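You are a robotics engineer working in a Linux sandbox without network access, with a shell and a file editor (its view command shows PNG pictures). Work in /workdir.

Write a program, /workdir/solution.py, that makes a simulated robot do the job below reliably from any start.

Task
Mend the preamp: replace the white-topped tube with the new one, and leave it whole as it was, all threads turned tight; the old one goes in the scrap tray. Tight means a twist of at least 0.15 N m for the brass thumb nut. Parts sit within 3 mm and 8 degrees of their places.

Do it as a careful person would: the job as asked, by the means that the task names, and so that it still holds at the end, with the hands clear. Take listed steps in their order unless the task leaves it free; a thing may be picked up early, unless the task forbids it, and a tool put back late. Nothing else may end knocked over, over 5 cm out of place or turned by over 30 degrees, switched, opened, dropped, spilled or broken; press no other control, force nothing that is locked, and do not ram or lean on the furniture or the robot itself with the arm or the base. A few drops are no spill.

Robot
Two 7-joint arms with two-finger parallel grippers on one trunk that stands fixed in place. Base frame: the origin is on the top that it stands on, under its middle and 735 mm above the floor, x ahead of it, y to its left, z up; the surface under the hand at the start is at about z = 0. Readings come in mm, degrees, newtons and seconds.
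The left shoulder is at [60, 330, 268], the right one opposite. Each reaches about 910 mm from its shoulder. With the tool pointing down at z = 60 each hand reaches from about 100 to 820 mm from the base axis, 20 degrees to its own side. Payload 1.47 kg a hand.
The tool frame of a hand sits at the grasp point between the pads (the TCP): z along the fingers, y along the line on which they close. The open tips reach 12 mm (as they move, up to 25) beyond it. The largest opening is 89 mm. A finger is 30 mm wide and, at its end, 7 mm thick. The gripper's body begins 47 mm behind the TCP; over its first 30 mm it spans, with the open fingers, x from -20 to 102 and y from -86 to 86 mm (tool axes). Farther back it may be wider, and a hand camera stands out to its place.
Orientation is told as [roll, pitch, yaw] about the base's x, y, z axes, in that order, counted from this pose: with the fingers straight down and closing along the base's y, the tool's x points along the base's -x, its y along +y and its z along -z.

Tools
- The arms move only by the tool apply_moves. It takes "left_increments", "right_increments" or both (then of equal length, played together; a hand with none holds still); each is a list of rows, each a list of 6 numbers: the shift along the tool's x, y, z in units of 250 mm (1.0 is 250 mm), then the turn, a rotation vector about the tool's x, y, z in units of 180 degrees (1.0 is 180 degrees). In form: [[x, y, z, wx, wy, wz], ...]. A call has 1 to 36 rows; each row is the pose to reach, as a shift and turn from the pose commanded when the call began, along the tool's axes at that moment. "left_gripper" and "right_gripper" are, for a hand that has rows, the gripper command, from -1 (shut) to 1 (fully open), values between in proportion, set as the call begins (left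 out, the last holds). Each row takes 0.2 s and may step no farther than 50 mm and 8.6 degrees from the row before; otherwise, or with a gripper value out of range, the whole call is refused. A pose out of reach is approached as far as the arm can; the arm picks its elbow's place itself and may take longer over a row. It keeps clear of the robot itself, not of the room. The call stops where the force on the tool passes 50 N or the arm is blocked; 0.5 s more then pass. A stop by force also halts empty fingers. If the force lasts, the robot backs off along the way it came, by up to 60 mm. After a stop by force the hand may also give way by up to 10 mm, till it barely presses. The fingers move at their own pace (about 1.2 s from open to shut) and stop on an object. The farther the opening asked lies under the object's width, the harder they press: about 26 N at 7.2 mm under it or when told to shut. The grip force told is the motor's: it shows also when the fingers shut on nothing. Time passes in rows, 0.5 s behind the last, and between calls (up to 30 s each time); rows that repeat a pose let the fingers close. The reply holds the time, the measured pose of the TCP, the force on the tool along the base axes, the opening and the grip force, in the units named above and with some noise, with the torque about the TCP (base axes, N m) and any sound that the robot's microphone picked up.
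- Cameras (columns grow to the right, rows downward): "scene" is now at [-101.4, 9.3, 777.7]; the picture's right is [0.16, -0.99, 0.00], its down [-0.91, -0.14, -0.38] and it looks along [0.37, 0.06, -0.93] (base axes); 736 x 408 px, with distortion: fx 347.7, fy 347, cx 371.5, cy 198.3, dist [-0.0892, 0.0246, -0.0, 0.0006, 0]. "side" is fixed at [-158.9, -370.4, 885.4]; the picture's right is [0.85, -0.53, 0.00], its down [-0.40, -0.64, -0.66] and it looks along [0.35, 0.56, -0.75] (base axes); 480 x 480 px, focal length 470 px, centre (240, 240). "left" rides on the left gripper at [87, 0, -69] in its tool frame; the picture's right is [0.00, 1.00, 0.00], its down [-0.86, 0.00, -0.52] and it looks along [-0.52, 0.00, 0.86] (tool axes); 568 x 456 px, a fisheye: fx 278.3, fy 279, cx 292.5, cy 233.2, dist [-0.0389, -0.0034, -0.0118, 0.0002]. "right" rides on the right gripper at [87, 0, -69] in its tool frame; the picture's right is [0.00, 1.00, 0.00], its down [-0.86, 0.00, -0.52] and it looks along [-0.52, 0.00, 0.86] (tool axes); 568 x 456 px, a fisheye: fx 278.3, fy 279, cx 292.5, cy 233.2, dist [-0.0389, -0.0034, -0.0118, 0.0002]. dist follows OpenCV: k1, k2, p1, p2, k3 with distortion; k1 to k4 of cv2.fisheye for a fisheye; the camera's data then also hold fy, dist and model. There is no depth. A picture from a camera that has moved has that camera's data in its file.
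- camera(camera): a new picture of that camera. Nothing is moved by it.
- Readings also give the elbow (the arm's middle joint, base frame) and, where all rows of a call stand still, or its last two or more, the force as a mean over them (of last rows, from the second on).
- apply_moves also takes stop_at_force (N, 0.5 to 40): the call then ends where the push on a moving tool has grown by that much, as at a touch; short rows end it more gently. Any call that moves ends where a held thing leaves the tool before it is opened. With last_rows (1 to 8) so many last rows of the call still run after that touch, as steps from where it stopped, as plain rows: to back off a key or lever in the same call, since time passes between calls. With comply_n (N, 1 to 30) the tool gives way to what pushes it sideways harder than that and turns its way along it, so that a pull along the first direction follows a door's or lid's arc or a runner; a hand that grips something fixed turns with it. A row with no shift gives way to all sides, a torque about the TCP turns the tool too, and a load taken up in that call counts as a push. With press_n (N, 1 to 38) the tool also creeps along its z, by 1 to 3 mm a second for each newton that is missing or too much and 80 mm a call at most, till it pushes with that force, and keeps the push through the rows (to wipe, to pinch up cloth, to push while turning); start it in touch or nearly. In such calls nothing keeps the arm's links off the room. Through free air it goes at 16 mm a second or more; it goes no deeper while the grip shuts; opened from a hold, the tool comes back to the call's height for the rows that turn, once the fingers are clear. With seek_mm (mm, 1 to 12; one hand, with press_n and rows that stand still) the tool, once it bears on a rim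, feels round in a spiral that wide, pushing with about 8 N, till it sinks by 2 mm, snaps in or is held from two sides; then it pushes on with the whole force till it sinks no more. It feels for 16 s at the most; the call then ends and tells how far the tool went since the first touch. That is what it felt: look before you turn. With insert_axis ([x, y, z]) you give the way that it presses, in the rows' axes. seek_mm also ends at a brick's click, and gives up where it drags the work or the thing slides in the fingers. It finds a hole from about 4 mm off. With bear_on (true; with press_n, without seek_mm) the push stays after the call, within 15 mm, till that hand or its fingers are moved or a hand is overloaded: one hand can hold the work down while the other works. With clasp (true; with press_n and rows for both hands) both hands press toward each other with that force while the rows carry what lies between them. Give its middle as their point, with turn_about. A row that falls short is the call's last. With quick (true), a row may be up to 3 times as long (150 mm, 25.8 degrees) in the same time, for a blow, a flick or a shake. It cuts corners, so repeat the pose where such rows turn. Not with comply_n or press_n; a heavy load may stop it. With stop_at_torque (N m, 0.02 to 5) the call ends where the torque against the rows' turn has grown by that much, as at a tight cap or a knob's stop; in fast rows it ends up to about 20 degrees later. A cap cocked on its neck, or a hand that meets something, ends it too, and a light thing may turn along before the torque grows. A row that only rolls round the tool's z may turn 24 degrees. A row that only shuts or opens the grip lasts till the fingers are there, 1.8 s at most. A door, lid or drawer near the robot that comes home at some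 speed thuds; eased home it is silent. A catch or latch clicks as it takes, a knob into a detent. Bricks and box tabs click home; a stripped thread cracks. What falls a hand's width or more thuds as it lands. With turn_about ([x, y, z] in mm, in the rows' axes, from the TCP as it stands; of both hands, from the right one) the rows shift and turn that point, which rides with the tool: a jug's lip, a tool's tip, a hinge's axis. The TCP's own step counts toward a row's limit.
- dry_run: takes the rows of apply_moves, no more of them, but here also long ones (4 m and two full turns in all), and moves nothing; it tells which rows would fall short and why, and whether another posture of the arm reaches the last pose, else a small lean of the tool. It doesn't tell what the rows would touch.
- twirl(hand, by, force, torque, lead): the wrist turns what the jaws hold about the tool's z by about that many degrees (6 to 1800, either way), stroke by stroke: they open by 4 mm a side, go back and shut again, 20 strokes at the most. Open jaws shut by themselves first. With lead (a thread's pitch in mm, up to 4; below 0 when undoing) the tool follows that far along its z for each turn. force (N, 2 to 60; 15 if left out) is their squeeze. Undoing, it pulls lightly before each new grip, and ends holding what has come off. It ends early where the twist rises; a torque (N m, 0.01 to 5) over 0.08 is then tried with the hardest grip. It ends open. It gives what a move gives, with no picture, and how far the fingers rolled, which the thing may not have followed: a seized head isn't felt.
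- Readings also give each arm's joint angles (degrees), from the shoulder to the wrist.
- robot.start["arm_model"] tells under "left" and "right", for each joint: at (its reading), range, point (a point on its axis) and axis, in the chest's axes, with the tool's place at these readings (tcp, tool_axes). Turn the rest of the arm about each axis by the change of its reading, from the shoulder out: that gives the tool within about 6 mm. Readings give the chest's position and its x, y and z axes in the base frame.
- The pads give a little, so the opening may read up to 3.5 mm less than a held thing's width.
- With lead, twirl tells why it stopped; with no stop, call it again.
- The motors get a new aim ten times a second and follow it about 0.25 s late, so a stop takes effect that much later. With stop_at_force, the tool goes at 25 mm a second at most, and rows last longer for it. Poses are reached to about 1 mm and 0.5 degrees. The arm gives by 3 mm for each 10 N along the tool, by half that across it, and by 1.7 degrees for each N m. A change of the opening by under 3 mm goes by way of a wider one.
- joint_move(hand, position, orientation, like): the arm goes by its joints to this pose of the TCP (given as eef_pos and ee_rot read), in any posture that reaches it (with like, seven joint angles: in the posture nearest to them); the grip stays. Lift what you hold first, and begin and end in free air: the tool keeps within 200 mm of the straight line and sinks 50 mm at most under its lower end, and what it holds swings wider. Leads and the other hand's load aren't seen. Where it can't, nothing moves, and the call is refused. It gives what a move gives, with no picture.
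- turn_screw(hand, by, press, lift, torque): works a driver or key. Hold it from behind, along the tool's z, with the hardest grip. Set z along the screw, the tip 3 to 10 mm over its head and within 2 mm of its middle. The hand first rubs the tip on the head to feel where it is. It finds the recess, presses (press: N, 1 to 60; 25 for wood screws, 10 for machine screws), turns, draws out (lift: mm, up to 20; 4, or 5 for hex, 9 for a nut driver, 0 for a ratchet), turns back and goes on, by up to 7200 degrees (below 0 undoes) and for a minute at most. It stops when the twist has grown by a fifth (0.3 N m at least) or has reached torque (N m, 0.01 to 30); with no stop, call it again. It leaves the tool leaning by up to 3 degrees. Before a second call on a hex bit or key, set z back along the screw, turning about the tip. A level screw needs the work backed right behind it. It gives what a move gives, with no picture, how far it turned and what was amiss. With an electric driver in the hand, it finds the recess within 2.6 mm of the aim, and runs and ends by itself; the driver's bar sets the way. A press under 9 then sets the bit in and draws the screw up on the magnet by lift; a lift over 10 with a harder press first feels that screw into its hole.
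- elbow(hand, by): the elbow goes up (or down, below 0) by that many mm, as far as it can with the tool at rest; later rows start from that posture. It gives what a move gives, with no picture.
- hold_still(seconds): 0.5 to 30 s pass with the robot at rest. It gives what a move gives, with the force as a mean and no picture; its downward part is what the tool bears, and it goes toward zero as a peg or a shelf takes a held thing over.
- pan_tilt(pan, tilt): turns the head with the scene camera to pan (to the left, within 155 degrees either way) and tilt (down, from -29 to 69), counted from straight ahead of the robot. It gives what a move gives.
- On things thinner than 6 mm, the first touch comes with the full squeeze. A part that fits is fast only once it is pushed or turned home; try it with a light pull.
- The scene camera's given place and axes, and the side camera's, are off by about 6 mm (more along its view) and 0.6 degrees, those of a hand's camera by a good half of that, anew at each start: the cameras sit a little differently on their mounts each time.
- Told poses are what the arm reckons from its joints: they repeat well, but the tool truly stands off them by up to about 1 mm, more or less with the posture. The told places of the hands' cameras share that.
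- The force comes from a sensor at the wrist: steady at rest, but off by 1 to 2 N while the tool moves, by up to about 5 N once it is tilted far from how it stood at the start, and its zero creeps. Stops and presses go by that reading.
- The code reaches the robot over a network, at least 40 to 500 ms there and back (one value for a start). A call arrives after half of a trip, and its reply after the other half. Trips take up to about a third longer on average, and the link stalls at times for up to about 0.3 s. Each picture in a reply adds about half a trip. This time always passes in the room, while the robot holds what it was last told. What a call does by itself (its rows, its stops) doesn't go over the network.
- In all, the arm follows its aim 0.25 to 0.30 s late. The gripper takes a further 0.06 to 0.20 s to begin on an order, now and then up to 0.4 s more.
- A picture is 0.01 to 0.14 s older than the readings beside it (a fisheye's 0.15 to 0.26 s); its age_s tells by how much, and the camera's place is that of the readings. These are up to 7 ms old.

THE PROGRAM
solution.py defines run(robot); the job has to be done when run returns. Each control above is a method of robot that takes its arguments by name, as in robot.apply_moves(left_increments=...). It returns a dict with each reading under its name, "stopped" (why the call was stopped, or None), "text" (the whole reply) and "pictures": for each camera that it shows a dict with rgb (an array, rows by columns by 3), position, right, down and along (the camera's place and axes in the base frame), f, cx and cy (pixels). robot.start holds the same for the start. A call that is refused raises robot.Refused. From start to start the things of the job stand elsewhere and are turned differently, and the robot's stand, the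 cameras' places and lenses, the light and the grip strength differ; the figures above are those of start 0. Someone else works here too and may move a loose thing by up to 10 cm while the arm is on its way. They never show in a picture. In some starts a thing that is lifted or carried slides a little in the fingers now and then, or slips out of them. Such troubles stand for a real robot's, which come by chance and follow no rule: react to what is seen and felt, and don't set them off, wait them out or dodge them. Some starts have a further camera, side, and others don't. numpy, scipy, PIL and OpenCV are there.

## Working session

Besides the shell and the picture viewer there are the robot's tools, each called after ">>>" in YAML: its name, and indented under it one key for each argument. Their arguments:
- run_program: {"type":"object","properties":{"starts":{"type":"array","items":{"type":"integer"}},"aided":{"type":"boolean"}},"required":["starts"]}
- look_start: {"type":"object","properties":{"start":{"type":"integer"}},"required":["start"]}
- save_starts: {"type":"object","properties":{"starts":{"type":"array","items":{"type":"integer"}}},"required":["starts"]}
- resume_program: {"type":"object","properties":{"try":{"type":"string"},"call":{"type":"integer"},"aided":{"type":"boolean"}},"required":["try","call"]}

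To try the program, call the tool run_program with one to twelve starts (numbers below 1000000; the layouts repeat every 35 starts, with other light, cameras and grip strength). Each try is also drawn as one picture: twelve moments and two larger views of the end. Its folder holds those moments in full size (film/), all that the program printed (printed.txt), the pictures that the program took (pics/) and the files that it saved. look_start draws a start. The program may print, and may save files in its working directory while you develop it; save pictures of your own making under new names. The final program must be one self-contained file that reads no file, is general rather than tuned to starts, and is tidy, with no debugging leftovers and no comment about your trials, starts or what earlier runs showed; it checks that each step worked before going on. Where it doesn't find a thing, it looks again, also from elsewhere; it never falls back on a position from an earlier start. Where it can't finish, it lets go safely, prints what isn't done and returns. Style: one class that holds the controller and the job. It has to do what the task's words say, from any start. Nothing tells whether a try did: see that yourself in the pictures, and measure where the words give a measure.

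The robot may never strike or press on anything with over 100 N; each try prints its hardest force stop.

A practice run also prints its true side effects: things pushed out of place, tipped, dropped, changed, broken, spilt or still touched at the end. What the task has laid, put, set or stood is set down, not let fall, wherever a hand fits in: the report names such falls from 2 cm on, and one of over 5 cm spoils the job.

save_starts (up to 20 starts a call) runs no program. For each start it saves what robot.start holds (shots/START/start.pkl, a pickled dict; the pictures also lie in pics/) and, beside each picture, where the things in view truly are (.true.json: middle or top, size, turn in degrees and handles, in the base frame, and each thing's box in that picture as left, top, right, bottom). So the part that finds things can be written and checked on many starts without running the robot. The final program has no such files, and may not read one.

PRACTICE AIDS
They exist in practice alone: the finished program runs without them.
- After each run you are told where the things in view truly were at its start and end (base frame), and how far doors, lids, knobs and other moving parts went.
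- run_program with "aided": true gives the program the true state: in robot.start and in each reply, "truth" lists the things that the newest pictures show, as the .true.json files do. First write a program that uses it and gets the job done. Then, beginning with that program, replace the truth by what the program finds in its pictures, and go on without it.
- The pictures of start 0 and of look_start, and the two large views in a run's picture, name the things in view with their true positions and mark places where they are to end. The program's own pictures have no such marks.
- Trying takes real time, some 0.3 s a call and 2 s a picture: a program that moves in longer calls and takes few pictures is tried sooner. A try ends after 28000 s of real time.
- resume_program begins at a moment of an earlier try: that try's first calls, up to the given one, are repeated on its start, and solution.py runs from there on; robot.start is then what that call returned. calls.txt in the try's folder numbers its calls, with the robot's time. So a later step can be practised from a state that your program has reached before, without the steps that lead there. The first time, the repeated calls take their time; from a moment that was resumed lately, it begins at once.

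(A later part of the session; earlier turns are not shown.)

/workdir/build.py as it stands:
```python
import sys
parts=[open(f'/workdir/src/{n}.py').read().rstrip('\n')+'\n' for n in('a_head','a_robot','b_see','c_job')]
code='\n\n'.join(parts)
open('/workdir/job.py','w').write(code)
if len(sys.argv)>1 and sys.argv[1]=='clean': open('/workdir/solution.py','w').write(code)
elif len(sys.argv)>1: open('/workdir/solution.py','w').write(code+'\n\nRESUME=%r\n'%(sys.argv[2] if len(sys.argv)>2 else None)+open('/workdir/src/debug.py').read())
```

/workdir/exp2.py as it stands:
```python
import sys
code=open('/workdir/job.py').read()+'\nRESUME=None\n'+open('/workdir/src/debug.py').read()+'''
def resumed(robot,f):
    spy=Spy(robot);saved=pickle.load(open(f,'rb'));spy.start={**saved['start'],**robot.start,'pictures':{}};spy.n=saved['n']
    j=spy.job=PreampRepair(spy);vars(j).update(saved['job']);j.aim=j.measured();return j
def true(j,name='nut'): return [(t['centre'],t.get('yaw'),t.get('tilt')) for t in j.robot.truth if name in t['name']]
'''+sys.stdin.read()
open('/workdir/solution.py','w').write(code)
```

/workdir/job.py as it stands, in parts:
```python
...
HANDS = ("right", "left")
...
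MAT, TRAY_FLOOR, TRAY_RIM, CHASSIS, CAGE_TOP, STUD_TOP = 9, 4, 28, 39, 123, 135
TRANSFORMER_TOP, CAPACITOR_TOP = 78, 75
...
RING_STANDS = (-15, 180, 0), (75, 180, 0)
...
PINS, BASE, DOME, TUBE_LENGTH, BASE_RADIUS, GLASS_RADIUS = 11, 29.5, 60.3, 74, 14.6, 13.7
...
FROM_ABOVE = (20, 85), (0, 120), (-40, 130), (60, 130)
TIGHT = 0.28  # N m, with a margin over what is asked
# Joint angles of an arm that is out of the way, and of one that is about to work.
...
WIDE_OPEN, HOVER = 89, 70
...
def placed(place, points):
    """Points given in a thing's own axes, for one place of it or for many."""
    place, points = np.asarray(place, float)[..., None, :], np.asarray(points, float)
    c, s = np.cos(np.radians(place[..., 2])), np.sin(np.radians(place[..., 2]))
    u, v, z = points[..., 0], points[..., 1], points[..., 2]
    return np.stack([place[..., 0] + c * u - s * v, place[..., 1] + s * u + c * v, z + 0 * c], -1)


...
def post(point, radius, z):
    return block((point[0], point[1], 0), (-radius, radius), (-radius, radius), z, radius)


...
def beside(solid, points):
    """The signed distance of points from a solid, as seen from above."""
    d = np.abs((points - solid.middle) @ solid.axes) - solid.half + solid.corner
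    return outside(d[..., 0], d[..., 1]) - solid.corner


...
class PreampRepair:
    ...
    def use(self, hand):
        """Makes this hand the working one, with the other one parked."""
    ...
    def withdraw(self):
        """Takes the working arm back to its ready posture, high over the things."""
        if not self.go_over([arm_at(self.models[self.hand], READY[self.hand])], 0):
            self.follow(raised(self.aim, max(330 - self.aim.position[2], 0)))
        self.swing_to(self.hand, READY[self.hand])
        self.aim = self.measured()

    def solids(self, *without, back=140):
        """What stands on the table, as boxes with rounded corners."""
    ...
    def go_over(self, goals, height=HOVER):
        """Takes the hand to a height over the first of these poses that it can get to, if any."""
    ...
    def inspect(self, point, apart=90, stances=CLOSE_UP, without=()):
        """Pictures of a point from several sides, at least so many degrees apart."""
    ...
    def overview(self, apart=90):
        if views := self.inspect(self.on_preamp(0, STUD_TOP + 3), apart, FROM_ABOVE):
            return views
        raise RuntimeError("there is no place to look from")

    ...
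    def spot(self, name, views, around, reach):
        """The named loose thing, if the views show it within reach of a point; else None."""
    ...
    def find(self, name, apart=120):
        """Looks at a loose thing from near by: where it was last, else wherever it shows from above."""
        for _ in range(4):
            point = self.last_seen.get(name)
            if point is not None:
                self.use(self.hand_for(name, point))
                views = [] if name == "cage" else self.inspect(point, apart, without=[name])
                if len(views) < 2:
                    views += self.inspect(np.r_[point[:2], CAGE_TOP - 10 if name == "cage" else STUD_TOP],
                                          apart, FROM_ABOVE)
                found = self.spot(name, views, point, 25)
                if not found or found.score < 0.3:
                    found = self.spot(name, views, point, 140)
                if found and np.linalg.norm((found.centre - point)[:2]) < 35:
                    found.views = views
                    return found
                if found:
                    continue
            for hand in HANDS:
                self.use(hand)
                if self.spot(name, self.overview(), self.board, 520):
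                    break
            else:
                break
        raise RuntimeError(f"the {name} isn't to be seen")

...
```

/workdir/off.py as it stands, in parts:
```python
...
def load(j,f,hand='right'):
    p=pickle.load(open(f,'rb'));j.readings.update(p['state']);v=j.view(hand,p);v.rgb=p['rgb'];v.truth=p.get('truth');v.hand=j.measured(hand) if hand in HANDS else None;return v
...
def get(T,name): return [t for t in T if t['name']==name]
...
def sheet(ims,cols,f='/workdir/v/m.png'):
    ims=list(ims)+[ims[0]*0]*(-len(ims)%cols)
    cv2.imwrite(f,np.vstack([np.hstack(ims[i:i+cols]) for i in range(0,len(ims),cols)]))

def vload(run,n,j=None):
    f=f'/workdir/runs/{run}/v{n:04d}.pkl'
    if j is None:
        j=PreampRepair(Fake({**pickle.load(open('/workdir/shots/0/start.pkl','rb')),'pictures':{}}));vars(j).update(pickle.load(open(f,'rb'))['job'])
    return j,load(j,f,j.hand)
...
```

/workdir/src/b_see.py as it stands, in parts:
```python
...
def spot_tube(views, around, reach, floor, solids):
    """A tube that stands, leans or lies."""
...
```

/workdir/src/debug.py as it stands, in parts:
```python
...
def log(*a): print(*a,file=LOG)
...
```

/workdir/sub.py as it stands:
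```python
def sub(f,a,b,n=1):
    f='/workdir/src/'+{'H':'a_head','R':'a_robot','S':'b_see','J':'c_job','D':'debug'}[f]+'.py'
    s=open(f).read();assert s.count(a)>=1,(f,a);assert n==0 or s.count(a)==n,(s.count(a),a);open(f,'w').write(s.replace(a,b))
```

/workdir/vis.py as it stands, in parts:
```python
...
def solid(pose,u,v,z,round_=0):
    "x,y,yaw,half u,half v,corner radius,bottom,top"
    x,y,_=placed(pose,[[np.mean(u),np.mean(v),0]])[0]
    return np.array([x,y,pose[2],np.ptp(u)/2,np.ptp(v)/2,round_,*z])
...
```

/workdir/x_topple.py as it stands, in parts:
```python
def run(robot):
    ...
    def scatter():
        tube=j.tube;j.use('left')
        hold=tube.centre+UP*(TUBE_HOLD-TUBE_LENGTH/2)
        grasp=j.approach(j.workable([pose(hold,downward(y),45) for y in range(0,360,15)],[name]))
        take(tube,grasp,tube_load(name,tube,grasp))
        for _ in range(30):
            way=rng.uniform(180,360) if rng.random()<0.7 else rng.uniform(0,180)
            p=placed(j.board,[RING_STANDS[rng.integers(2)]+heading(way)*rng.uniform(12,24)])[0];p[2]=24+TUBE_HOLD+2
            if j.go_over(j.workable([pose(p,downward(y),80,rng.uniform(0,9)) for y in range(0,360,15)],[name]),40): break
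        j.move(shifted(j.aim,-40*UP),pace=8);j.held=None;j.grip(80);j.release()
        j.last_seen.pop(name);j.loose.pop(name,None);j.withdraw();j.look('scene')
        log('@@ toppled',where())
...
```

```bash
cd /workdir; python3 - <<'EOF'
from sub import sub
sub('H','TRANSFORMER_TOP, CAPACITOR_TOP = 78, 75','TRANSFORMER_TOP, CAPACITOR_TOP, RING_TOP = 78, 75, 23')
sub('J','''[post(ring, 20, (MAT, 24)) for''','''[post(ring, 20, (MAT, RING_TOP + 1)) for''')
sub('J','''        heights = [solid.top * (beside(solid, points) < 0) for solid in floors]
''','''        heights = [solid.top * (beside(solid, points) < 0) for solid in floors]
        for ring in placed(self.board, RING_STANDS):  # A tube's pins fit into a ring's hole.
            radius = np.linalg.norm((points - ring)[..., :2], axis=-1)
            heights.append(RING_TOP * (radius < 22) - PINS * (radius < 7))
''')
sub('J','''    def go_over(self, goals, height=HOVER):''','''    def go_over(self, goals, height=HOVER, tries=10):''')
sub('J','''        for goal in islice(goals, 10):
            path''','''        for goal in islice(goals, tries):
            path''')
sub('J','''        """Like go_over, but by way of the ready posture if need be, and it has to arrive."""
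        goals, again = tee(goals)
        if goal := self.go_over(goals, height) or self.withdraw() or self.go_over(again, height):
            return goal
''','''        """Like go_over, but with more tries and by way of the ready posture if need be; it has to arrive."""
        goals, again = tee(goals)
        if goal := (self.go_over(goals, height) or self.go_over(islice(goals, 0, None, 5), height, 25)
                    or self.withdraw() or self.go_over(again, height, 60)):
            return goal
''')
EOF
python3 build.py; cat > t30.py <<'EOF'
from off import *
import re
from multiprocessing import Pool
def case(s):
    run=f'048_start{s}';L=open(f'/workdir/runs/{run}/log.txt').read().split('\n');out=[]
    idx=[i for i,l in enumerate(L) if l.startswith('@@ toppled')]
    for i in idx:
        groups=[[]]
        for l in L[i+1:]:
            if m:=re.match(r'(\d+) PIC (left|right)',l): groups[-1].append(int(m[1]))
            if l.startswith('   = spot_tube') and groups[-1]: groups.append([])
            if len(groups)>2 or l.startswith('@@'): break
        for g in groups[:2]:
            if not g: continue
            j,_=vload(run,g[0]);V=[vload(run,n,j)[1] for n in g];j.loose.pop('new tube',None)
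            t=j.spot('new tube',V,j.board,520)
            out.append(f"{s} {L[i][11:]} {j.hand} {len(V)} -> "+(f"{(t.centre-np.r_[j.preamp[:2],0]).round(1)} tilt {t.tilt:.0f} score {t.score:.2f}" if t else 'None'))
    return out
with Pool(2) as p:
    for o in p.imap(case,[0,1,3,4,5,7,8,9,10,12]): print('\n'.join(o))
EOF
time python3 t30.py
```

```text
0 [([79.0, 193.0, 60.0], 39.0, 0)] right 4 -> [ 78.8 192.1  60. ] tilt 0 score 0.32
0 [([79.0, 193.0, 60.0], 39.0, 0)] left 4 -> [ 82.3 194.3  60. ] tilt 0 score 0.34
1 [([58.0, 171.0, 60.0], -97.0, 0)] right 4 -> [ 58.4 172.6  60. ] tilt 0 score 0.36
1 [([58.0, 171.0, 60.0], -97.0, 0)] left 3 -> [ 56.5 171.   60. ] tilt 0 score 0.35
3 [([-18.0, 193.0, 60.0], 123.0, 0)] right 4 -> [-17.2 196.2  60. ] tilt 0 score 0.24
3 [([-18.0, 193.0, 60.0], 123.0, 0)] left 4 -> [-18.4 192.4  57.8] tilt 29 score 0.25
4 [([73.0, 182.0, 49.0], -52.0, 0)] right 4 -> [ 72.9 182.2  49. ] tilt 0 score 0.37
4 [([73.0, 182.0, 49.0], -52.0, 0)] left 3 -> [ 73.5 182.5  49. ] tilt 0 score 0.41
4 [([128.0, 128.0, 21.0], 43.0, 107)] right 4 -> [131.2 122.8  22.3] tilt 77 score 0.34
4 [([128.0, 128.0, 21.0], 43.0, 107)] left 3 -> [104.5 151.4  29.2] tilt 71 score 0.26
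4 [([98.0, 131.0, 36.0], -7.0, 54)] right 4 -> [ 98.2 129.8  35.7] tilt 52 score 0.39
4 [([98.0, 131.0, 36.0], -7.0, 54)] left 3 -> [ 99.4 132.   36.1] tilt 51 score 0.43
4 [([92.0, 190.0, 60.0], -20.0, 0)] right 4 -> [ 91.7 189.   60. ] tilt 0 score 0.32
4 [([92.0, 190.0, 60.0], -20.0, 0)] left 4 -> [ 93.  191.1  60. ] tilt 0 score 0.34
5 [([82.0, 167.0, 60.0], -53.0, 0)] right 4 -> [ 82.6 166.9  60. ] tilt 0 score 0.31
5 [([82.0, 167.0, 60.0], -53.0, 0)] left 4 -> [ 81.5 167.7  60. ] tilt 0 score 0.31
7 [([-2.0, 182.0, 60.0], 21.0, 0)] right 4 -> [ -1.6 183.9  60. ] tilt 0 score 0.33
7 [([-2.0, 182.0, 60.0], 21.0, 0)] left 4 -> [ -1.2 182.3  60. ] tilt 0 score 0.33
8 [([57.0, 181.0, 60.0], -165.0, 0)] right 4 -> [ 56.7 182.8  60. ] tilt 0 score 0.37
8 [([57.0, 181.0, 60.0], -165.0, 0)] left 4 -> [ 59.4 182.9  60. ] tilt 0 score 0.36
9 [([10.0, 147.0, 24.0], 129.0, 92)] right 4 -> [  8.1 148.8  23.4] tilt 92 score 0.38
9 [([10.0, 147.0, 24.0], 129.0, 92)] left 3 -> [  7.4 147.4  23.4] tilt 92 score 0.42
9 [([-0.0, 168.0, 60.0], -63.0, 0)] right 4 -> [ -1.8 169.3  60. ] tilt 0 score 0.28
9 [([-0.0, 168.0, 60.0], -63.0, 0)] left 4 -> [  0.3 168.7  60. ] tilt 0 score 0.34
10 [([-15.0, 194.0, 60.0], 86.0, 0)] right 4 -> [-16.6 194.1  60. ] tilt 0 score 0.34
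10 [([-15.0, 194.0, 60.0], 86.0, 0)] left 3 -> [-15.5 194.   60. ] tilt 0 score 0.33
12 [([68.0, 168.0, 60.0], -141.0, 0)] right 4 -> [ 68.4 169.2  60. ] tilt 0 score 0.38
12 [([68.0, 168.0, 60.0], -141.0, 0)] left 4 -> [ 69.7 168.3  60. ] tilt 0 score 0.36
real	2m42.250s
user	5m0.527s
sys	0m0.509s
```

```bash
cd /workdir; python3 - <<'EOF'
from sub import sub
sub('H','''TIGHT = 0.28''','''# The hands that look for a lost thing, and the points that they look at, in the board's axes.
SEARCHES = (("right", (0, 0, 138)), ("left", (0, 0, 138)), ("left", (30, 180, 70)), ("right", (30, 150, 90)),
            ("right", (30, -200, 70)), ("right", (-100, 0, 110)))
TIGHT = 0.28''')
sub('J','''            for hand in HANDS:
                self.use(hand)
                if self.spot(name, self.overview(), self.board, 520):
                    break
''','''            for hand, middle in SEARCHES:
                self.use(hand)
                views = self.inspect(placed(self.board, [middle])[0], 90, FROM_ABOVE)
                if self.spot(name, views, self.board, 520):
                    break
''')
s=open('x_topple.py').read().replace('rng.uniform(12,24)','rng.uniform(20,30)').replace('SEED=0','SEED=1');open('x_topple.py','w').write(s)
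EOF
python3 build.py; python3 exp2.py < x_topple.py
```

```text
(no output)
```

>>> run_program:
  starts: [0,1,3,4,5,7,10,12]
  aided: true

```text
start 0: the program ran to its end; ended at 2618 s after 974 calls; force stops 0; side effects: none; picture: runs/049_start0/film.png
truly, at the start (base frame, mm): tube cage middle [195.0, 150.0, 81.0], turned -90.0 degrees; tube middle [195.0, 176.0, 77.0], turned -90.0 degrees; tube middle [87.0, 220.0, 37.0], turned 159.0 degrees; brass thumb nut middle [195.0, 218.0, 129.0], turned -90.0 degrees; brass thumb nut middle [195.0, 82.0, 129.0], turned -90.0 degrees; white-topped tube middle [195.0, 124.0, 77.0], turned -90.0 degrees; scrap tray top [229.0, -220.0, 4.0], turned -89.0 degrees; teal band t-shirt middle [405.0, 572.0, 36.0], its own corners (two of the hem, then the upper outer ends) [[326.0, 572.0, 2.0], [398.0, 583.0, 2.0], [452.0, 479.0, 1.0], [350.0, 655.0, 1.0]], the middle of its top edge [487.0, 559.0, 5.0], 19% lying open; preamp leaflet middle [511.0, 132.0, 133.0], turned -94.0 degrees; tube preamp middle [219.0, 150.0, 72.0], turned -90.0 degrees; preamp board middle [225.0, 150.0, 12.0], turned -90.0 degrees
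truly, at the end (base frame, mm): tube cage middle [195.0, 150.0, 81.0], turned -90.0 degrees; tube middle [195.0, 176.0, 77.0], turned -90.0 degrees; tube middle [287.0, -65.0, 46.0], turned 75.0 degrees; brass thumb nut middle [195.0, 218.0, 129.0], turned -90.0 degrees; brass thumb nut middle [195.0, 82.0, 129.0], turned -90.0 degrees; white-topped tube middle [195.0, 124.0, 77.0], turned -90.0 degrees; scrap tray top [229.0, -220.0, 4.0], turned -89.0 degrees; preamp leaflet middle [511.0, 132.0, 133.0], turned -94.0 degrees; tube preamp middle [219.0, 150.0, 72.0], turned -90.0 degrees; orange band t-shirt middle [395.0, -272.0, 36.0], its own corners (two of the hem, then the upper outer ends) [[474.0, -273.0, 2.0], [402.0, -283.0, 2.0], [348.0, -180.0, 1.0], [450.0, -355.0, 1.0]], the middle of its top edge [313.0, -259.0, 5.0], 19% lying open; scrap tray middle [229.0, -220.0, 14.0], turned -89.0 degrees; preamp board middle [225.0, 150.0, 12.0], turned -90.0 degrees

start 1: the program ran to its end; ended at 1209 s after 580 calls; force stops 0; side effects: none; picture: runs/049_start1/film.png
truly, at the start (base frame, mm): tube cage middle [195.0, 150.0, 81.0], turned -90.0 degrees; tube middle [195.0, 176.0, 77.0], turned -90.0 degrees; tube middle [223.0, 383.0, 46.0], turned 158.0 degrees; brass thumb nut middle [195.0, 218.0, 129.0], turned -90.0 degrees; brass thumb nut middle [195.0, 82.0, 129.0], turned -90.0 degrees; white-topped tube middle [195.0, 124.0, 77.0], turned -90.0 degrees; scrap tray top [229.0, -198.0, 4.0], turned -108.0 degrees; preamp leaflet middle [495.0, 104.0, 133.0], turned -75.0 degrees; teal band t-shirt middle [405.0, 572.0, 36.0], its own corners (two of the hem, then the upper outer ends) [[326.0, 572.0, 2.0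], [398.0, 583.0, 2.0], [452.0, 479.0, 1.0], [350.0, 655.0, 1.0]], the middle of its top edge [487.0, 559.0, 5.0], 19% lying open; tube preamp middle [219.0, 150.0, 72.0], turned -90.0 degrees; preamp board middle [225.0, 150.0, 12.0], turned -90.0 degrees; orange band t-shirt middle [395.0, -272.0, 36.0], its own corners (two of the hem, then the upper outer ends) [[474.0, -273.0, 2.0], [402.0, -283.0, 2.0], [348.0, -180.0, 1.0], [450.0, -355.0, 1.0]], the middle of its top edge [313.0, -259.0, 5.0], 19% lying open
truly, at the end (base frame, mm): tube cage middle [195.0, 150.0, 81.0], turned -90.0 degrees; tube middle [195.0, 176.0, 77.0], turned -90.0 degrees; tube middle [184.0, 705.0, 15.0], turned -92.0 degrees; brass thumb nut middle [195.0, 218.0, 129.0], turned -90.0 degrees; brass thumb nut middle [195.0, 82.0, 129.0], turned -90.0 degrees; white-topped tube middle [195.0, 124.0, 77.0], turned -90.0 degrees; scrap tray top [229.0, -198.0, 4.0], turned -108.0 degrees; preamp leaflet middle [495.0, 104.0, 133.0], turned -75.0 degrees; tube preamp middle [219.0, 150.0, 72.0], turned -90.0 degrees; orange band t-shirt middle [395.0, -272.0, 36.0], its own corners (two of the hem, then the upper outer ends) [[474.0, -273.0, 2.0], [402.0, -283.0, 2.0], [348.0, -180.0, 1.0], [450.0, -355.0, 1.0]], the middle of its top edge [313.0, -259.0, 5.0], 19% lying open; scrap tray middle [229.0, -198.0, 14.0], turned -108.0 degrees; preamp board middle [225.0, 150.0, 12.0], turned -90.0 degrees

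start 3: the program ran to its end; ended at 820 s after 357 calls; force stops 0; side effects: none; picture: runs/049_start3/film.png
truly, at the start (base frame, mm): tube cage middle [245.0, 200.0, 81.0], turned -90.0 degrees; tube middle [245.0, 226.0, 77.0], turned -90.0 degrees; tube middle [230.0, 340.0, 46.0], turned -56.0 degrees; brass thumb nut middle [245.0, 268.0, 129.0], turned -90.0 degrees; brass thumb nut middle [245.0, 132.0, 129.0], turned -90.0 degrees; white-topped tube middle [245.0, 174.0, 77.0], turned -90.0 degrees; scrap tray top [229.0, -238.0, 4.0], turned -93.0 degrees; preamp leaflet middle [504.0, 210.0, 133.0], turned -91.0 degrees; tube preamp middle [269.0, 200.0, 72.0], turned -90.0 degrees; preamp board middle [275.0, 200.0, 12.0], turned -90.0 degrees; teal band t-shirt middle [455.0, 622.0, 36.0], its own corners (two of the hem, then the upper outer ends) [[376.0, 622.0, 2.0], [448.0, 633.0, 2.0], [502.0, 529.0, 1.0], [400.0, 705.0, 1.0]], the middle of its top edge [537.0, 609.0, 5.0], 19% lying open; orange band t-shirt middle [445.0, -222.0, 36.0], its own corners (two of the hem, then the upper outer ends) [[524.0, -222.0, 2.0], [452.0, -233.0, 2.0], [398.0, -129.0, 1.0], [500.0, -305.0, 1.0]], the middle of its top edge [363.0, -209.0, 5.0], 19% lying open
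truly, at the end (base frame, mm): tube cage middle [245.0, 200.0, 81.0], turned -90.0 degrees; tube middle [245.0, 226.0, 77.0], turned -90.0 degrees; tube middle [284.0, 320.0, 23.0], turned -77.0 degrees; brass thumb nut middle [245.0, 268.0, 129.0], turned -90.0 degrees; brass thumb nut middle [245.0, 132.0, 129.0], turned -90.0 degrees; white-topped tube middle [245.0, 174.0, 77.0], turned -90.0 degrees; scrap tray top [229.0, -238.0, 4.0], turned -93.0 degrees; teal band t-shirt middle [455.0, 622.0, 36.0], its own corners (two of the hem, then the upper outer ends) [[376.0, 622.0, 2.0], [448.0, 633.0, 2.0], [502.0, 529.0, 1.0], [400.0, 705.0, 1.0]], the middle of its top edge [537.0, 609.0, 5.0], 19% lying open; orange band t-shirt middle [445.0, -222.0, 36.0], its own corners (two of the hem, then the upper outer ends) [[524.0, -222.0, 2.0], [452.0, -233.0, 2.0], [398.0, -129.0, 1.0], [500.0, -305.0, 1.0]], the middle of its top edge [363.0, -209.0, 5.0], 19% lying open; scrap tray middle [229.0, -238.0, 14.0], turned -93.0 degrees; preamp leaflet middle [504.0, 210.0, 133.0], turned -91.0 degrees

start 4: the program ran to its end; ended at 2166 s after 957 calls; force stops 0; side effects: none; picture: runs/049_start4/film.png
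truly, at the start (base frame, mm): tube cage middle [245.0, 200.0, 81.0], turned -90.0 degrees; tube middle [245.0, 226.0, 77.0], turned -90.0 degrees; tube middle [134.0, 182.0, 37.0], turned 74.0 degrees; brass thumb nut middle [245.0, 268.0, 129.0], turned -90.0 degrees; brass thumb nut middle [245.0, 132.0, 129.0], turned -90.0 degrees; white-topped tube middle [245.0, 174.0, 77.0], turned -90.0 degrees; scrap tray top [247.0, -205.0, 4.0], turned -91.0 degrees; teal band t-shirt middle [455.0, 622.0, 36.0], its own corners (two of the hem, then the upper outer ends) [[376.0, 622.0, 2.0], [448.0, 633.0, 2.0], [502.0, 529.0, 1.0], [400.0, 705.0, 1.0]], the middle of its top edge [537.0, 609.0, 5.0], 19% lying open; preamp leaflet middle [511.0, 218.0, 133.0], turned -92.0 degrees; tube preamp middle [269.0, 200.0, 72.0], turned -90.0 degrees; preamp board middle [275.0, 200.0, 12.0], turned -90.0 degrees
truly, at the end (base frame, mm): tube cage middle [245.0, 200.0, 81.0], turned -90.0 degrees; tube middle [245.0, 226.0, 77.0], turned -90.0 degrees; tube middle [268.0, 323.0, 23.0], turned -83.0 degrees; brass thumb nut middle [245.0, 268.0, 129.0], turned -90.0 degrees; brass thumb nut middle [245.0, 132.0, 129.0], turned -90.0 degrees; white-topped tube middle [245.0, 174.0, 77.0], turned -90.0 degrees; scrap tray top [247.0, -205.0, 4.0], turned -91.0 degrees; teal band t-shirt middle [455.0, 622.0, 36.0], its own corners (two of the hem, then the upper outer ends) [[376.0, 622.0, 2.0], [448.0, 633.0, 2.0], [502.0, 529.0, 1.0], [400.0, 705.0, 1.0]], the middle of its top edge [537.0, 609.0, 5.0], 19% lying open; orange band t-shirt middle [445.0, -222.0, 36.0], its own corners (two of the hem, then the upper outer ends) [[524.0, -223.0, 2.0], [452.0, -233.0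, 2.0], [398.0, -130.0, 1.0], [500.0, -305.0, 1.0]], the middle of its top edge [363.0, -209.0, 5.0], 19% lying open; preamp leaflet middle [512.0, 218.0, 133.0], turned -92.0 degrees

start 5: the program ran to its end; ended at 980 s after 472 calls; force stops 0; side effects: none; picture: runs/049_start5/film.png
truly, at the start (base frame, mm): tube cage middle [245.0, 200.0, 81.0], turned -90.0 degrees; tube middle [245.0, 226.0, 77.0], turned -90.0 degrees; tube middle [232.0, 423.0, 46.0], turned 99.0 degrees; brass thumb nut middle [245.0, 268.0, 129.0], turned -90.0 degrees; brass thumb nut middle [245.0, 132.0, 129.0], turned -90.0 degrees; white-topped tube middle [245.0, 174.0, 77.0], turned -90.0 degrees; scrap tray top [260.0, -228.0, 4.0], turned -77.0 degrees; teal band t-shirt middle [455.0, 622.0, 36.0], its own corners (two of the hem, then the upper outer ends) [[376.0, 622.0, 2.0], [448.0, 633.0, 2.0], [502.0, 529.0, 1.0], [400.0, 705.0, 1.0]], the middle of its top edge [537.0, 609.0, 5.0], 19% lying open; preamp leaflet middle [557.0, 165.0, 133.0], turned -92.0 degrees; tube preamp middle [269.0, 200.0, 72.0], turned -90.0 degrees; preamp board middle [275.0, 200.0, 12.0], turned -90.0 degrees; orange band t-shirt middle [445.0, -222.0, 36.0], its own corners (two of the hem, then the upper outer ends) [[524.0, -222.0, 2.0], [452.0, -233.0, 2.0], [398.0, -129.0, 1.0], [500.0, -305.0, 1.0]], the middle of its top edge [363.0, -209.0, 5.0], 19% lying open
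truly, at the end (base frame, mm): tube cage middle [245.0, 200.0, 81.0], turned -90.0 degrees; tube middle [245.0, 226.0, 77.0], turned -90.0 degrees; tube middle [455.0, 346.0, 14.0], turned 175.0 degrees; brass thumb nut middle [245.0, 268.0, 129.0], turned -90.0 degrees; brass thumb nut middle [245.0, 132.0, 129.0], turned -90.0 degrees; white-topped tube middle [245.0, 174.0, 77.0], turned -90.0 degrees; scrap tray top [260.0, -228.0, 4.0], turned -77.0 degrees; orange band t-shirt middle [445.0, -222.0, 36.0], its own corners (two of the hem, then the upper outer ends) [[524.0, -222.0, 2.0], [452.0, -233.0, 2.0], [398.0, -129.0, 1.0], [500.0, -305.0, 1.0]], the middle of its top edge [363.0, -209.0, 5.0], 19% lying open; preamp leaflet middle [557.0, 165.0, 133.0], turned -92.0 degrees; tube preamp middle [269.0, 200.0, 72.0], turned -90.0 degrees; scrap tray middle [260.0, -228.0, 14.0], turned -77.0 degrees; preamp board middle [275.0, 200.0, 12.0], turned -90.0 degrees

start 7: the program ran to its end; ended at 1797 s after 721 calls; force stops 0; side effects: none; picture: runs/049_start7/film.png
truly, at the start (base frame, mm): tube cage middle [245.0, 200.0, 81.0], turned -90.0 degrees; tube middle [245.0, 226.0, 77.0], turned -90.0 degrees; tube middle [201.0, 349.0, 46.0], turned 50.0 degrees; brass thumb nut middle [245.0, 268.0, 129.0], turned -90.0 degrees; brass thumb nut middle [245.0, 132.0, 129.0], turned -90.0 degrees; white-topped tube middle [245.0, 174.0, 77.0], turned -90.0 degrees; scrap tray top [222.0, -240.0, 4.0], turned -95.0 degrees; teal band t-shirt middle [455.0, 622.0, 36.0], its own corners (two of the hem, then the upper outer ends) [[376.0, 622.0, 2.0], [448.0, 633.0, 2.0], [502.0, 529.0, 1.0], [400.0, 705.0, 1.0]],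 the middle of its top edge [537.0, 609.0, 5.0], 19% lying open; preamp leaflet middle [529.0, 182.0, 133.0], turned -103.0 degrees; orange band t-shirt middle [445.0, -222.0, 36.0], its own corners (two of the hem, then the upper outer ends) [[524.0, -223.0, 2.0], [452.0, -233.0, 2.0], [398.0, -130.0, 1.0], [500.0, -305.0, 1.0]], the middle of its top edge [363.0, -209.0, 5.0], 19% lying open; tube preamp middle [269.0, 200.0, 72.0], turned -90.0 degrees
truly, at the end (base frame, mm): tube cage middle [245.0, 200.0, 81.0], turned -90.0 degrees; tube middle [245.0, 226.0, 77.0], turned -90.0 degrees; tube middle [269.0, 325.0, 23.0], turned 102.0 degrees; brass thumb nut middle [245.0, 268.0, 129.0], turned -90.0 degrees; brass thumb nut middle [245.0, 132.0, 129.0], turned -90.0 degrees; white-topped tube middle [245.0, 174.0, 77.0], turned -90.0 degrees; scrap tray top [222.0, -240.0, 4.0], turned -95.0 degrees; teal band t-shirt middle [455.0, 622.0, 36.0], its own corners (two of the hem, then the upper outer ends) [[376.0, 622.0, 2.0], [448.0, 633.0, 2.0], [502.0, 529.0, 1.0], [400.0, 705.0, 1.0]], the middle of its top edge [537.0, 609.0, 5.0], 19% lying open; orange band t-shirt middle [445.0, -222.0, 36.0], its own corners (two of the hem, then the upper outer ends) [[524.0, -223.0, 2.0], [452.0, -233.0, 2.0], [398.0, -130.0, 1.0], [500.0, -305.0, 1.0]], the middle of its top edge [363.0, -209.0, 5.0], 19% lying open; scrap tray middle [222.0, -240.0, 14.0], turned -95.0 degrees

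start 10: the program ran to its end; ended at 2099 s after 911 calls; force stops 0; side effects: none; picture: runs/049_start10/film.png
truly, at the start (base frame, mm): tube cage middle [245.0, 250.0, 81.0], turned -90.0 degrees; tube middle [245.0, 276.0, 77.0], turned -90.0 degrees; tube middle [331.0, 598.0, 15.0], turned 66.0 degrees; brass thumb nut middle [245.0, 318.0, 129.0], turned -90.0 degrees; brass thumb nut middle [245.0, 182.0, 129.0], turned -90.0 degrees; white-topped tube middle [245.0, 224.0, 77.0], turned -90.0 degrees; scrap tray top [244.0, -194.0, 4.0], turned -109.0 degrees; orange band t-shirt middle [445.0, -172.0, 36.0], its own corners (two of the hem, then the upper outer ends) [[524.0, -173.0, 2.0], [452.0, -183.0, 2.0], [398.0, -80.0, 1.0], [500.0, -255.0, 1.0]], the middle of its top edge [363.0, -159.0, 5.0], 19% lying open; preamp leaflet middle [544.0, 217.0, 133.0], turned -86.0 degrees; teal band t-shirt middle [455.0, 672.0, 36.0], its own corners (two of the hem, then the upper outer ends) [[376.0, 672.0, 2.0], [448.0, 683.0, 2.0], [502.0, 579.0, 1.0], [400.0, 755.0, 1.0]], the middle of its top edge [537.0, 659.0, 5.0], 19% lying open; scrap tray middle [244.0, -194.0, 14.0], turned -109.0 degrees; tube preamp middle [269.0, 250.0, 72.0], turned -90.0 degrees
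truly, at the end (base frame, mm): tube cage middle [245.0, 250.0, 81.0], turned -90.0 degrees; tube middle [245.0, 276.0, 77.0], turned -90.0 degrees; tube middle [340.0, 37.0, 46.0], turned 112.0 degrees; brass thumb nut middle [245.0, 318.0, 129.0], turned -90.0 degrees; brass thumb nut middle [245.0, 182.0, 129.0], turned -90.0 degrees; white-topped tube middle [245.0, 224.0, 77.0], turned -90.0 degrees; scrap tray top [244.0, -194.0, 4.0], turned -109.0 degrees; orange band t-shirt middle [445.0, -172.0, 36.0], its own corners (two of the hem, then the upper outer ends) [[524.0, -173.0, 2.0], [452.0, -183.0, 2.0], [398.0, -80.0, 1.0], [500.0, -255.0, 1.0]], the middle of its top edge [363.0, -159.0, 5.0], 19% lying open; scrap tray middle [244.0, -194.0, 14.0], turned -109.0 degrees; preamp leaflet middle [544.0, 217.0, 133.0], turned -86.0 degrees; tube preamp middle [269.0, 250.0, 72.0], turned -90.0 degrees

start 12: the program ran to its end; ended at 1953 s after 939 calls; force stops 0; side effects: none; picture: runs/049_start12/film.png
truly, at the start (base frame, mm): tube cage middle [195.0, 150.0, 81.0], turned -90.0 degrees; tube middle [195.0, 176.0, 77.0], turned -90.0 degrees; tube middle [183.0, 373.0, 46.0], turned -111.0 degrees; brass thumb nut middle [195.0, 218.0, 129.0], turned -90.0 degrees; brass thumb nut middle [195.0, 82.0, 129.0], turned -90.0 degrees; white-topped tube middle [195.0, 124.0, 77.0], turned -90.0 degrees; scrap tray top [225.0, -227.0, 4.0], turned -82.0 degrees; preamp leaflet middle [491.0, 94.0, 133.0], turned -82.0 degrees; tube preamp middle [219.0, 150.0, 72.0], turned -90.0 degrees; preamp board middle [225.0, 150.0, 12.0], turned -90.0 degrees; teal band t-shirt middle [405.0, 572.0, 36.0], its own corners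 (two of the hem, then the upper outer ends) [[326.0, 572.0, 2.0], [398.0, 583.0, 2.0], [452.0, 479.0, 1.0], [350.0, 655.0, 1.0]], the middle of its top edge [487.0, 559.0, 5.0], 19% lying open
truly, at the end (base frame, mm): tube cage middle [195.0, 150.0, 81.0], turned -90.0 degrees; tube middle [195.0, 176.0, 77.0], turned -90.0 degrees; tube middle [475.0, 332.0, 15.0], turned 172.0 degrees; brass thumb nut middle [195.0, 218.0, 129.0], turned -90.0 degrees; brass thumb nut middle [195.0, 82.0, 129.0], turned -90.0 degrees; white-topped tube middle [195.0, 124.0, 77.0], turned -90.0 degrees; scrap tray top [225.0, -227.0, 4.0], turned -82.0 degrees; preamp leaflet middle [491.0, 94.0, 133.0], turned -82.0 degrees; tube preamp middle [219.0, 150.0, 72.0], turned -90.0 degrees; orange band t-shirt middle [395.0, -272.0, 36.0], its own corners (two of the hem, then the upper outer ends) [[474.0, -273.0, 2.0], [402.0, -283.0, 2.0], [348.0, -180.0, 1.0], [450.0, -355.0, 1.0]], the middle of its top edge [313.0, -259.0, 5.0], 19% lying open; preamp board middle [225.0, 150.0, 12.0], turned -90.0 degrees; scrap tray middle [225.0, -227.0, 14.0], turned -82.0 degrees
```

```bash
cd /workdir; for s in 0 1 3 4 5 7 10 12; do echo == $s; grep '^@@ t\|^!!\|^@@ r\|bank -\?2' runs/049_start$s/log.txt | cut -c1-130 | tr '\n' ';' | sed 's/@@//g;s/\.0//g'; echo; done
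```

```text
== 0
 result True 47; toppled [([152, 151, 15], 87, 92)]; result True 120; toppled [([12, 145, 24], -48, 92)]; result True 120; toppled [([14, 158, 24], 149, 92)]; result True 119; toppled [([-13, 321, 15], -10, 92)]; result True 127; toppled [([39, 143, 24], -52, 92)]; result True 117; toppled [([22, 139, 24], -44, 92)]; result True 119;
== 1
 result True 55; toppled [([24, 126, 23], 108, 92)];   grasp bank 22 opening 46 tool z [-0.1, -0.47, -0.88] lying True left seen [ 22. 126.  23.] tilt 92 az -160 true [([24, 126.; result True 119; toppled [([-11, 555, 15], -92, 92)];!! the new tube isn't to be seen;!! the new tube isn't to be seen;!! the new tube isn't to be seen; result False 310;
== 3
 result True 56; toppled [([84, 256, 20], 162, 105)]; result True 125; toppled [([39, 119, 23], -77, 92)];!! the fingers found no room round the new tube;!! the fingers found no room round the new tube;!! the fingers found no room round the new tube; result False 76;
== 4
 result True 42; toppled [([-2, 144, 23], 132, 92)]; result True 122; toppled [([151, 155, 14], -158, 92)]; result True 124; toppled [([17, 157, 24], -53, 92)]; result True 124; toppled [([141, 218, 19], 124, 103)]; result True 127; toppled [([51, 155, 24], -136, 92)]; result True 130; toppled [([23, 124, 23], -83, 92)];!! the fingers found no room round the new tube;!! the fingers found no room round the new tube;!! the fingers found no room round the new tube; result False 86;
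== 5
 result True 64; toppled [([209, 146, 14], 175, 92)];!! the new tube isn't to be seen;!! the new tube isn't to be seen;!! the new tube isn't to be seen; result False 337;
== 7
 result True 53; toppled [([31, 134, 23], -127, 92)];   grasp bank -22 opening 42 tool z [-0.21, -0.31, -0.93] lying True left seen [ 34. 133.  23.] tilt 92 az -34 true [([31, 134; result True 120; toppled [([166, 191, 15], -79, 92)]; result True 151; toppled [([190, 145, 15], 39, 92)]; result True 163; toppled [([24, 125, 23], 102, 92)];!! the fingers found no room round the new tube;!! the fingers found no room round the new tube;!! the fingers found no room round the new tube; result False 85;
== 10
 result True 105; toppled [([140, 148, 14], -16, 92)]; result True 127; toppled [([51, 248, 21], -177, 107)]; result True 132; toppled [([149, 156, 15], 73, 92)]; result True 129; toppled [([167, 155, 15], -139, 92)]; result True 131; toppled [([24, 133, 23], 55, 92)]; result True 110;
== 12
 result True 47; toppled [([15, 146, 24], -59, 92)]; result True 123; toppled [([128, 358, 15], 60, 92)]; result True 83; toppled [([102, 256, 20], -162, 105)]; result True 124; toppled [([-45, 366, 15], -57, 92)]; result True 86; toppled [([280, 182, 15], 172, 92)];!! the new tube isn't to be seen;!! the new tube isn't to be seen;!! the new tube isn't to be seen; result False 304;
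```

```bash
cd /workdir; cat > t31.py <<'EOF'
from off import *
import re
ims=[]
for s in (1,5,12,3):
    run=f'049_start{s}';L=open(f'/workdir/runs/{run}/log.txt').read().split('\n')
    i=[i for i,l in enumerate(L) if l.startswith('@@ toppled')][-1];n=int(L[i-1].split()[0]);print(s,n,L[i],L[i+1:i+3])
    p=pickle.load(open(f'/workdir/runs/{run}/v{n:04d}.pkl','rb'));ims.append(p['rgb'][:,:,::-1])
    print([ (t['name'],t.get('centre'),t.get('size'),t.get('yaw'),t.get('tilt')) for t in p['truth'] if 'leaf' in t['name']])
sheet(ims,2)
EOF
python3 t31.py
```

```text
1 267 @@ toppled [([-11.0, 555.0, 15.0], -92.0, 92)] ['## ready after call 267 09:11:52', '269 t583 l 2  [385.9 481.3 421.8] [   0.    0. -155.] F [0.6 0.2 0.7] Mz 0.0 w 88.7 q [-26 -20   1 105   0  95   0] ']
[]
5 132 @@ toppled [([209.0, 146.0, 14.0], 175.0, 92)] ['## ready after call 132 09:07:34', '134 t292 l 2  [385.7 482.  420.8] [  -0.    0. -155.] F [0.4 0.5 0.1] Mz 0.0 w 88.4 q [-25 -20   0 105   0  95   0] ']
[]
12 632 @@ toppled [([280.0, 182.0, 15.0], 172.0, 92)] ['## ready after call 632 09:24:28', '634 t1342 l 2  [386.5 482.7 422.1] [   0.    0. -155.] F [ 0.2 -0.4  0.7] Mz -0.02 w 88.7 q [-25 -20   0 105   0  95   0] ']
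[]
3 278 @@ toppled [([39.0, 119.0, 23.0], -77.0, 92)] ['## ready after call 278 09:12:06', '280 t632 l 2  [386.1 482.1 421.5] [   0.   -0. -155.] F [0.2 0.5 0.2] Mz 0.0 w 88.8 q [-25 -20   0 105   0  95   0] ']
[('preamp leaflet', [504.0, 210.0, 133.0], [420.0, 193.0, 265.0], -91.0, 0)]
```

View /workdir/v/m.png

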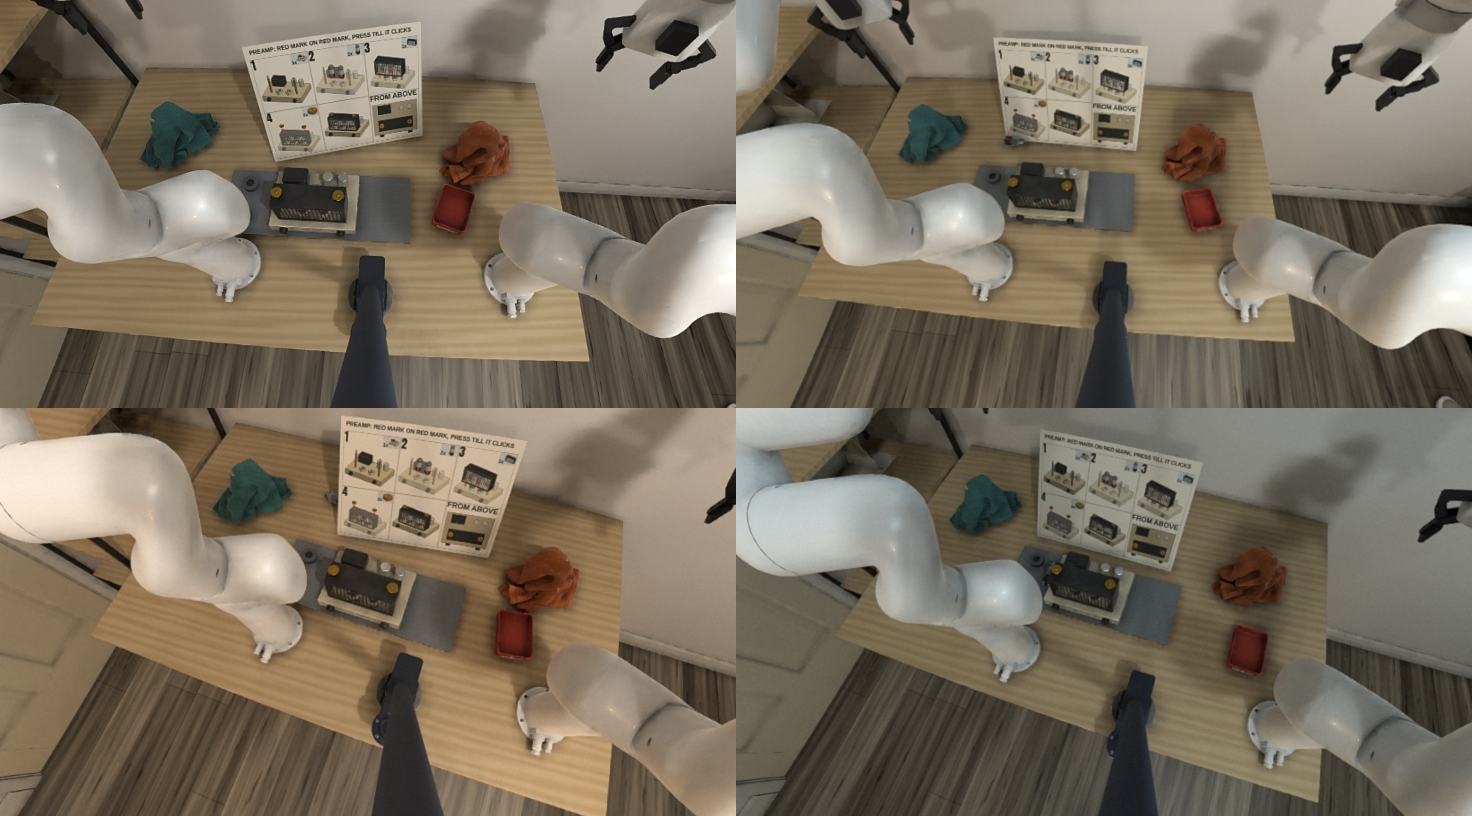

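```bash
cd /workdir; cat > t32.py <<'EOF'
from off import *
import re
from multiprocessing import Pool
def case(a):
    s,k=a
    run=f'049_start{s}';L=open(f'/workdir/runs/{run}/log.txt').read().split('\n');out=[]
    i=[i for i,l in enumerate(L) if l.startswith('@@ toppled')][-1]
    groups=[[]]
    for l in L[i+1:]:
        if m:=re.match(r'(\d+) PIC (left|right)',l): groups[-1].append(int(m[1]))
        if l.startswith('   = spot_tube') and groups[-1]: groups.append([])
        if l.startswith('!!'): break
    if k>=len(groups) or not groups[k]: return ''
    g=groups[k]
    j,_=vload(run,g[0]);V=[vload(run,n,j)[1] for n in g];j.loose.pop('new tube',None)
    t0=time.time()
    t=spot_tube(V,j.board,640,j.floor,j.solids('new tube','tray','left stud','right stud',back=330))
    return f"{s} {k} {L[i][11:]} {j.hand} {len(V)} -> "+(f"{(t.centre-np.r_[j.preamp[:2],0]).round(1)} tilt {t.tilt:.0f} score {t.score:.2f}" if t else 'None')+f' {time.time()-t0:.0f}s'
with Pool(2) as p:
    for o in p.imap(case,[(s,k) for s in (1,5,12) for k in range(6)]): print(o)
EOF
time python3 t32.py; grep -n "^def patch" -A8 src/b_see.py;  grep -n "^def sample" -A22 src/b_see.py
```

```text
1 0 [([-11.0, 555.0, 15.0], -92.0, 92)] right 4 -> None 9s
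1 1 [([-11.0, 555.0, 15.0], -92.0, 92)] left 4 -> None 9s
1 2 [([-11.0, 555.0, 15.0], -92.0, 92)] left 3 -> None 6s
1 3 [([-11.0, 555.0, 15.0], -92.0, 92)] right 2 -> [-11.7 558.9  14.4] tilt 92 score 0.28 4s
1 4 [([-11.0, 555.0, 15.0], -92.0, 92)] right 4 -> None 8s
1 5 [([-11.0, 555.0, 15.0], -92.0, 92)] right 3 -> None 7s
5 0 [([209.0, 146.0, 14.0], 175.0, 92)] right 4 -> [208.3 146.3  14.4] tilt 92 score 0.38 11s
5 1 [([209.0, 146.0, 14.0], 175.0, 92)] left 4 -> [207.1 146.3  14.4] tilt 92 score 0.38 10s
5 2 [([209.0, 146.0, 14.0], 175.0, 92)] left 3 -> [210.4 147.1  14.4] tilt 92 score 0.39 8s
5 3 [([209.0, 146.0, 14.0], 175.0, 92)] right 3 -> [210.6 147.5  14.4] tilt 92 score 0.40 9s
5 4 [([209.0, 146.0, 14.0], 175.0, 92)] right 4 -> None 10s
5 5 [([209.0, 146.0, 14.0], 175.0, 92)] right 3 -> None 9s
12 0 [([280.0, 182.0, 15.0], 172.0, 92)] right 4 -> None 10s
12 1 [([280.0, 182.0, 15.0], 172.0, 92)] left 4 -> None 12s
12 2 [([280.0, 182.0, 15.0], 172.0, 92)] left 2 -> None 5s
12 3 [([280.0, 182.0, 15.0], 172.0, 92)] right 2 -> None 6s
12 4 [([280.0, 182.0, 15.0], 172.0, 92)] right 4 -> None 11s
12 5 [([280.0, 182.0, 15.0], 172.0, 92)] right 3 -> None 7s
327:def patch(around, reach, spacing, z=0):
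328-    """A square of points round a spot, as far as it lies over the table."""
329-    low, high = np.maximum(around[:2] - reach, (50, -450)), np.minimum(around[:2] + reach, (520, 750))
330-    return grid(*[np.arange(a, max(b, a + 1), spacing) for a, b in zip(low, high)], [z])[:, :, 0]
331-
332-
333-def free_of(solids, points, room):
334-    return np.min([distance(solid, points) for solid in solids], 0) > room
335-
49:def sample(view, points):
50-    """The tones that the view shows at points; NaN where it doesn't show them."""
51-    pixels = project(view, points).astype(np.float32)
52-    flat = pixels.reshape(-1, 2)
53-    padded = np.pad(flat, ((0, -len(flat) % 512), (0, 0))).reshape(-1, 512, 2)
54-    tones = cv2.remap(view.tones, padded, None, cv2.INTER_LINEAR, borderValue=(np.nan,) * 3)
55-    return tones.reshape(-1, 3)[:len(flat)].reshape(pixels.shape[:-1] + (3,))
56-
57-
58-def lightness(tones):
59-    return tones[..., 0]
60-
61-
62-def darkness(tones):
63-    return -tones[..., 0]
64-
65-
66-def greyness(tones):
67-    return -tones[..., 2]
68-
69-
70-def redness(tones):
71-    return np.clip((tones[..., 1] - tones[..., 2] - 0.25) / 0.3, 0, 1)
real	1m16.541s
user	2m30.809s
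sys	0m0.251s
```

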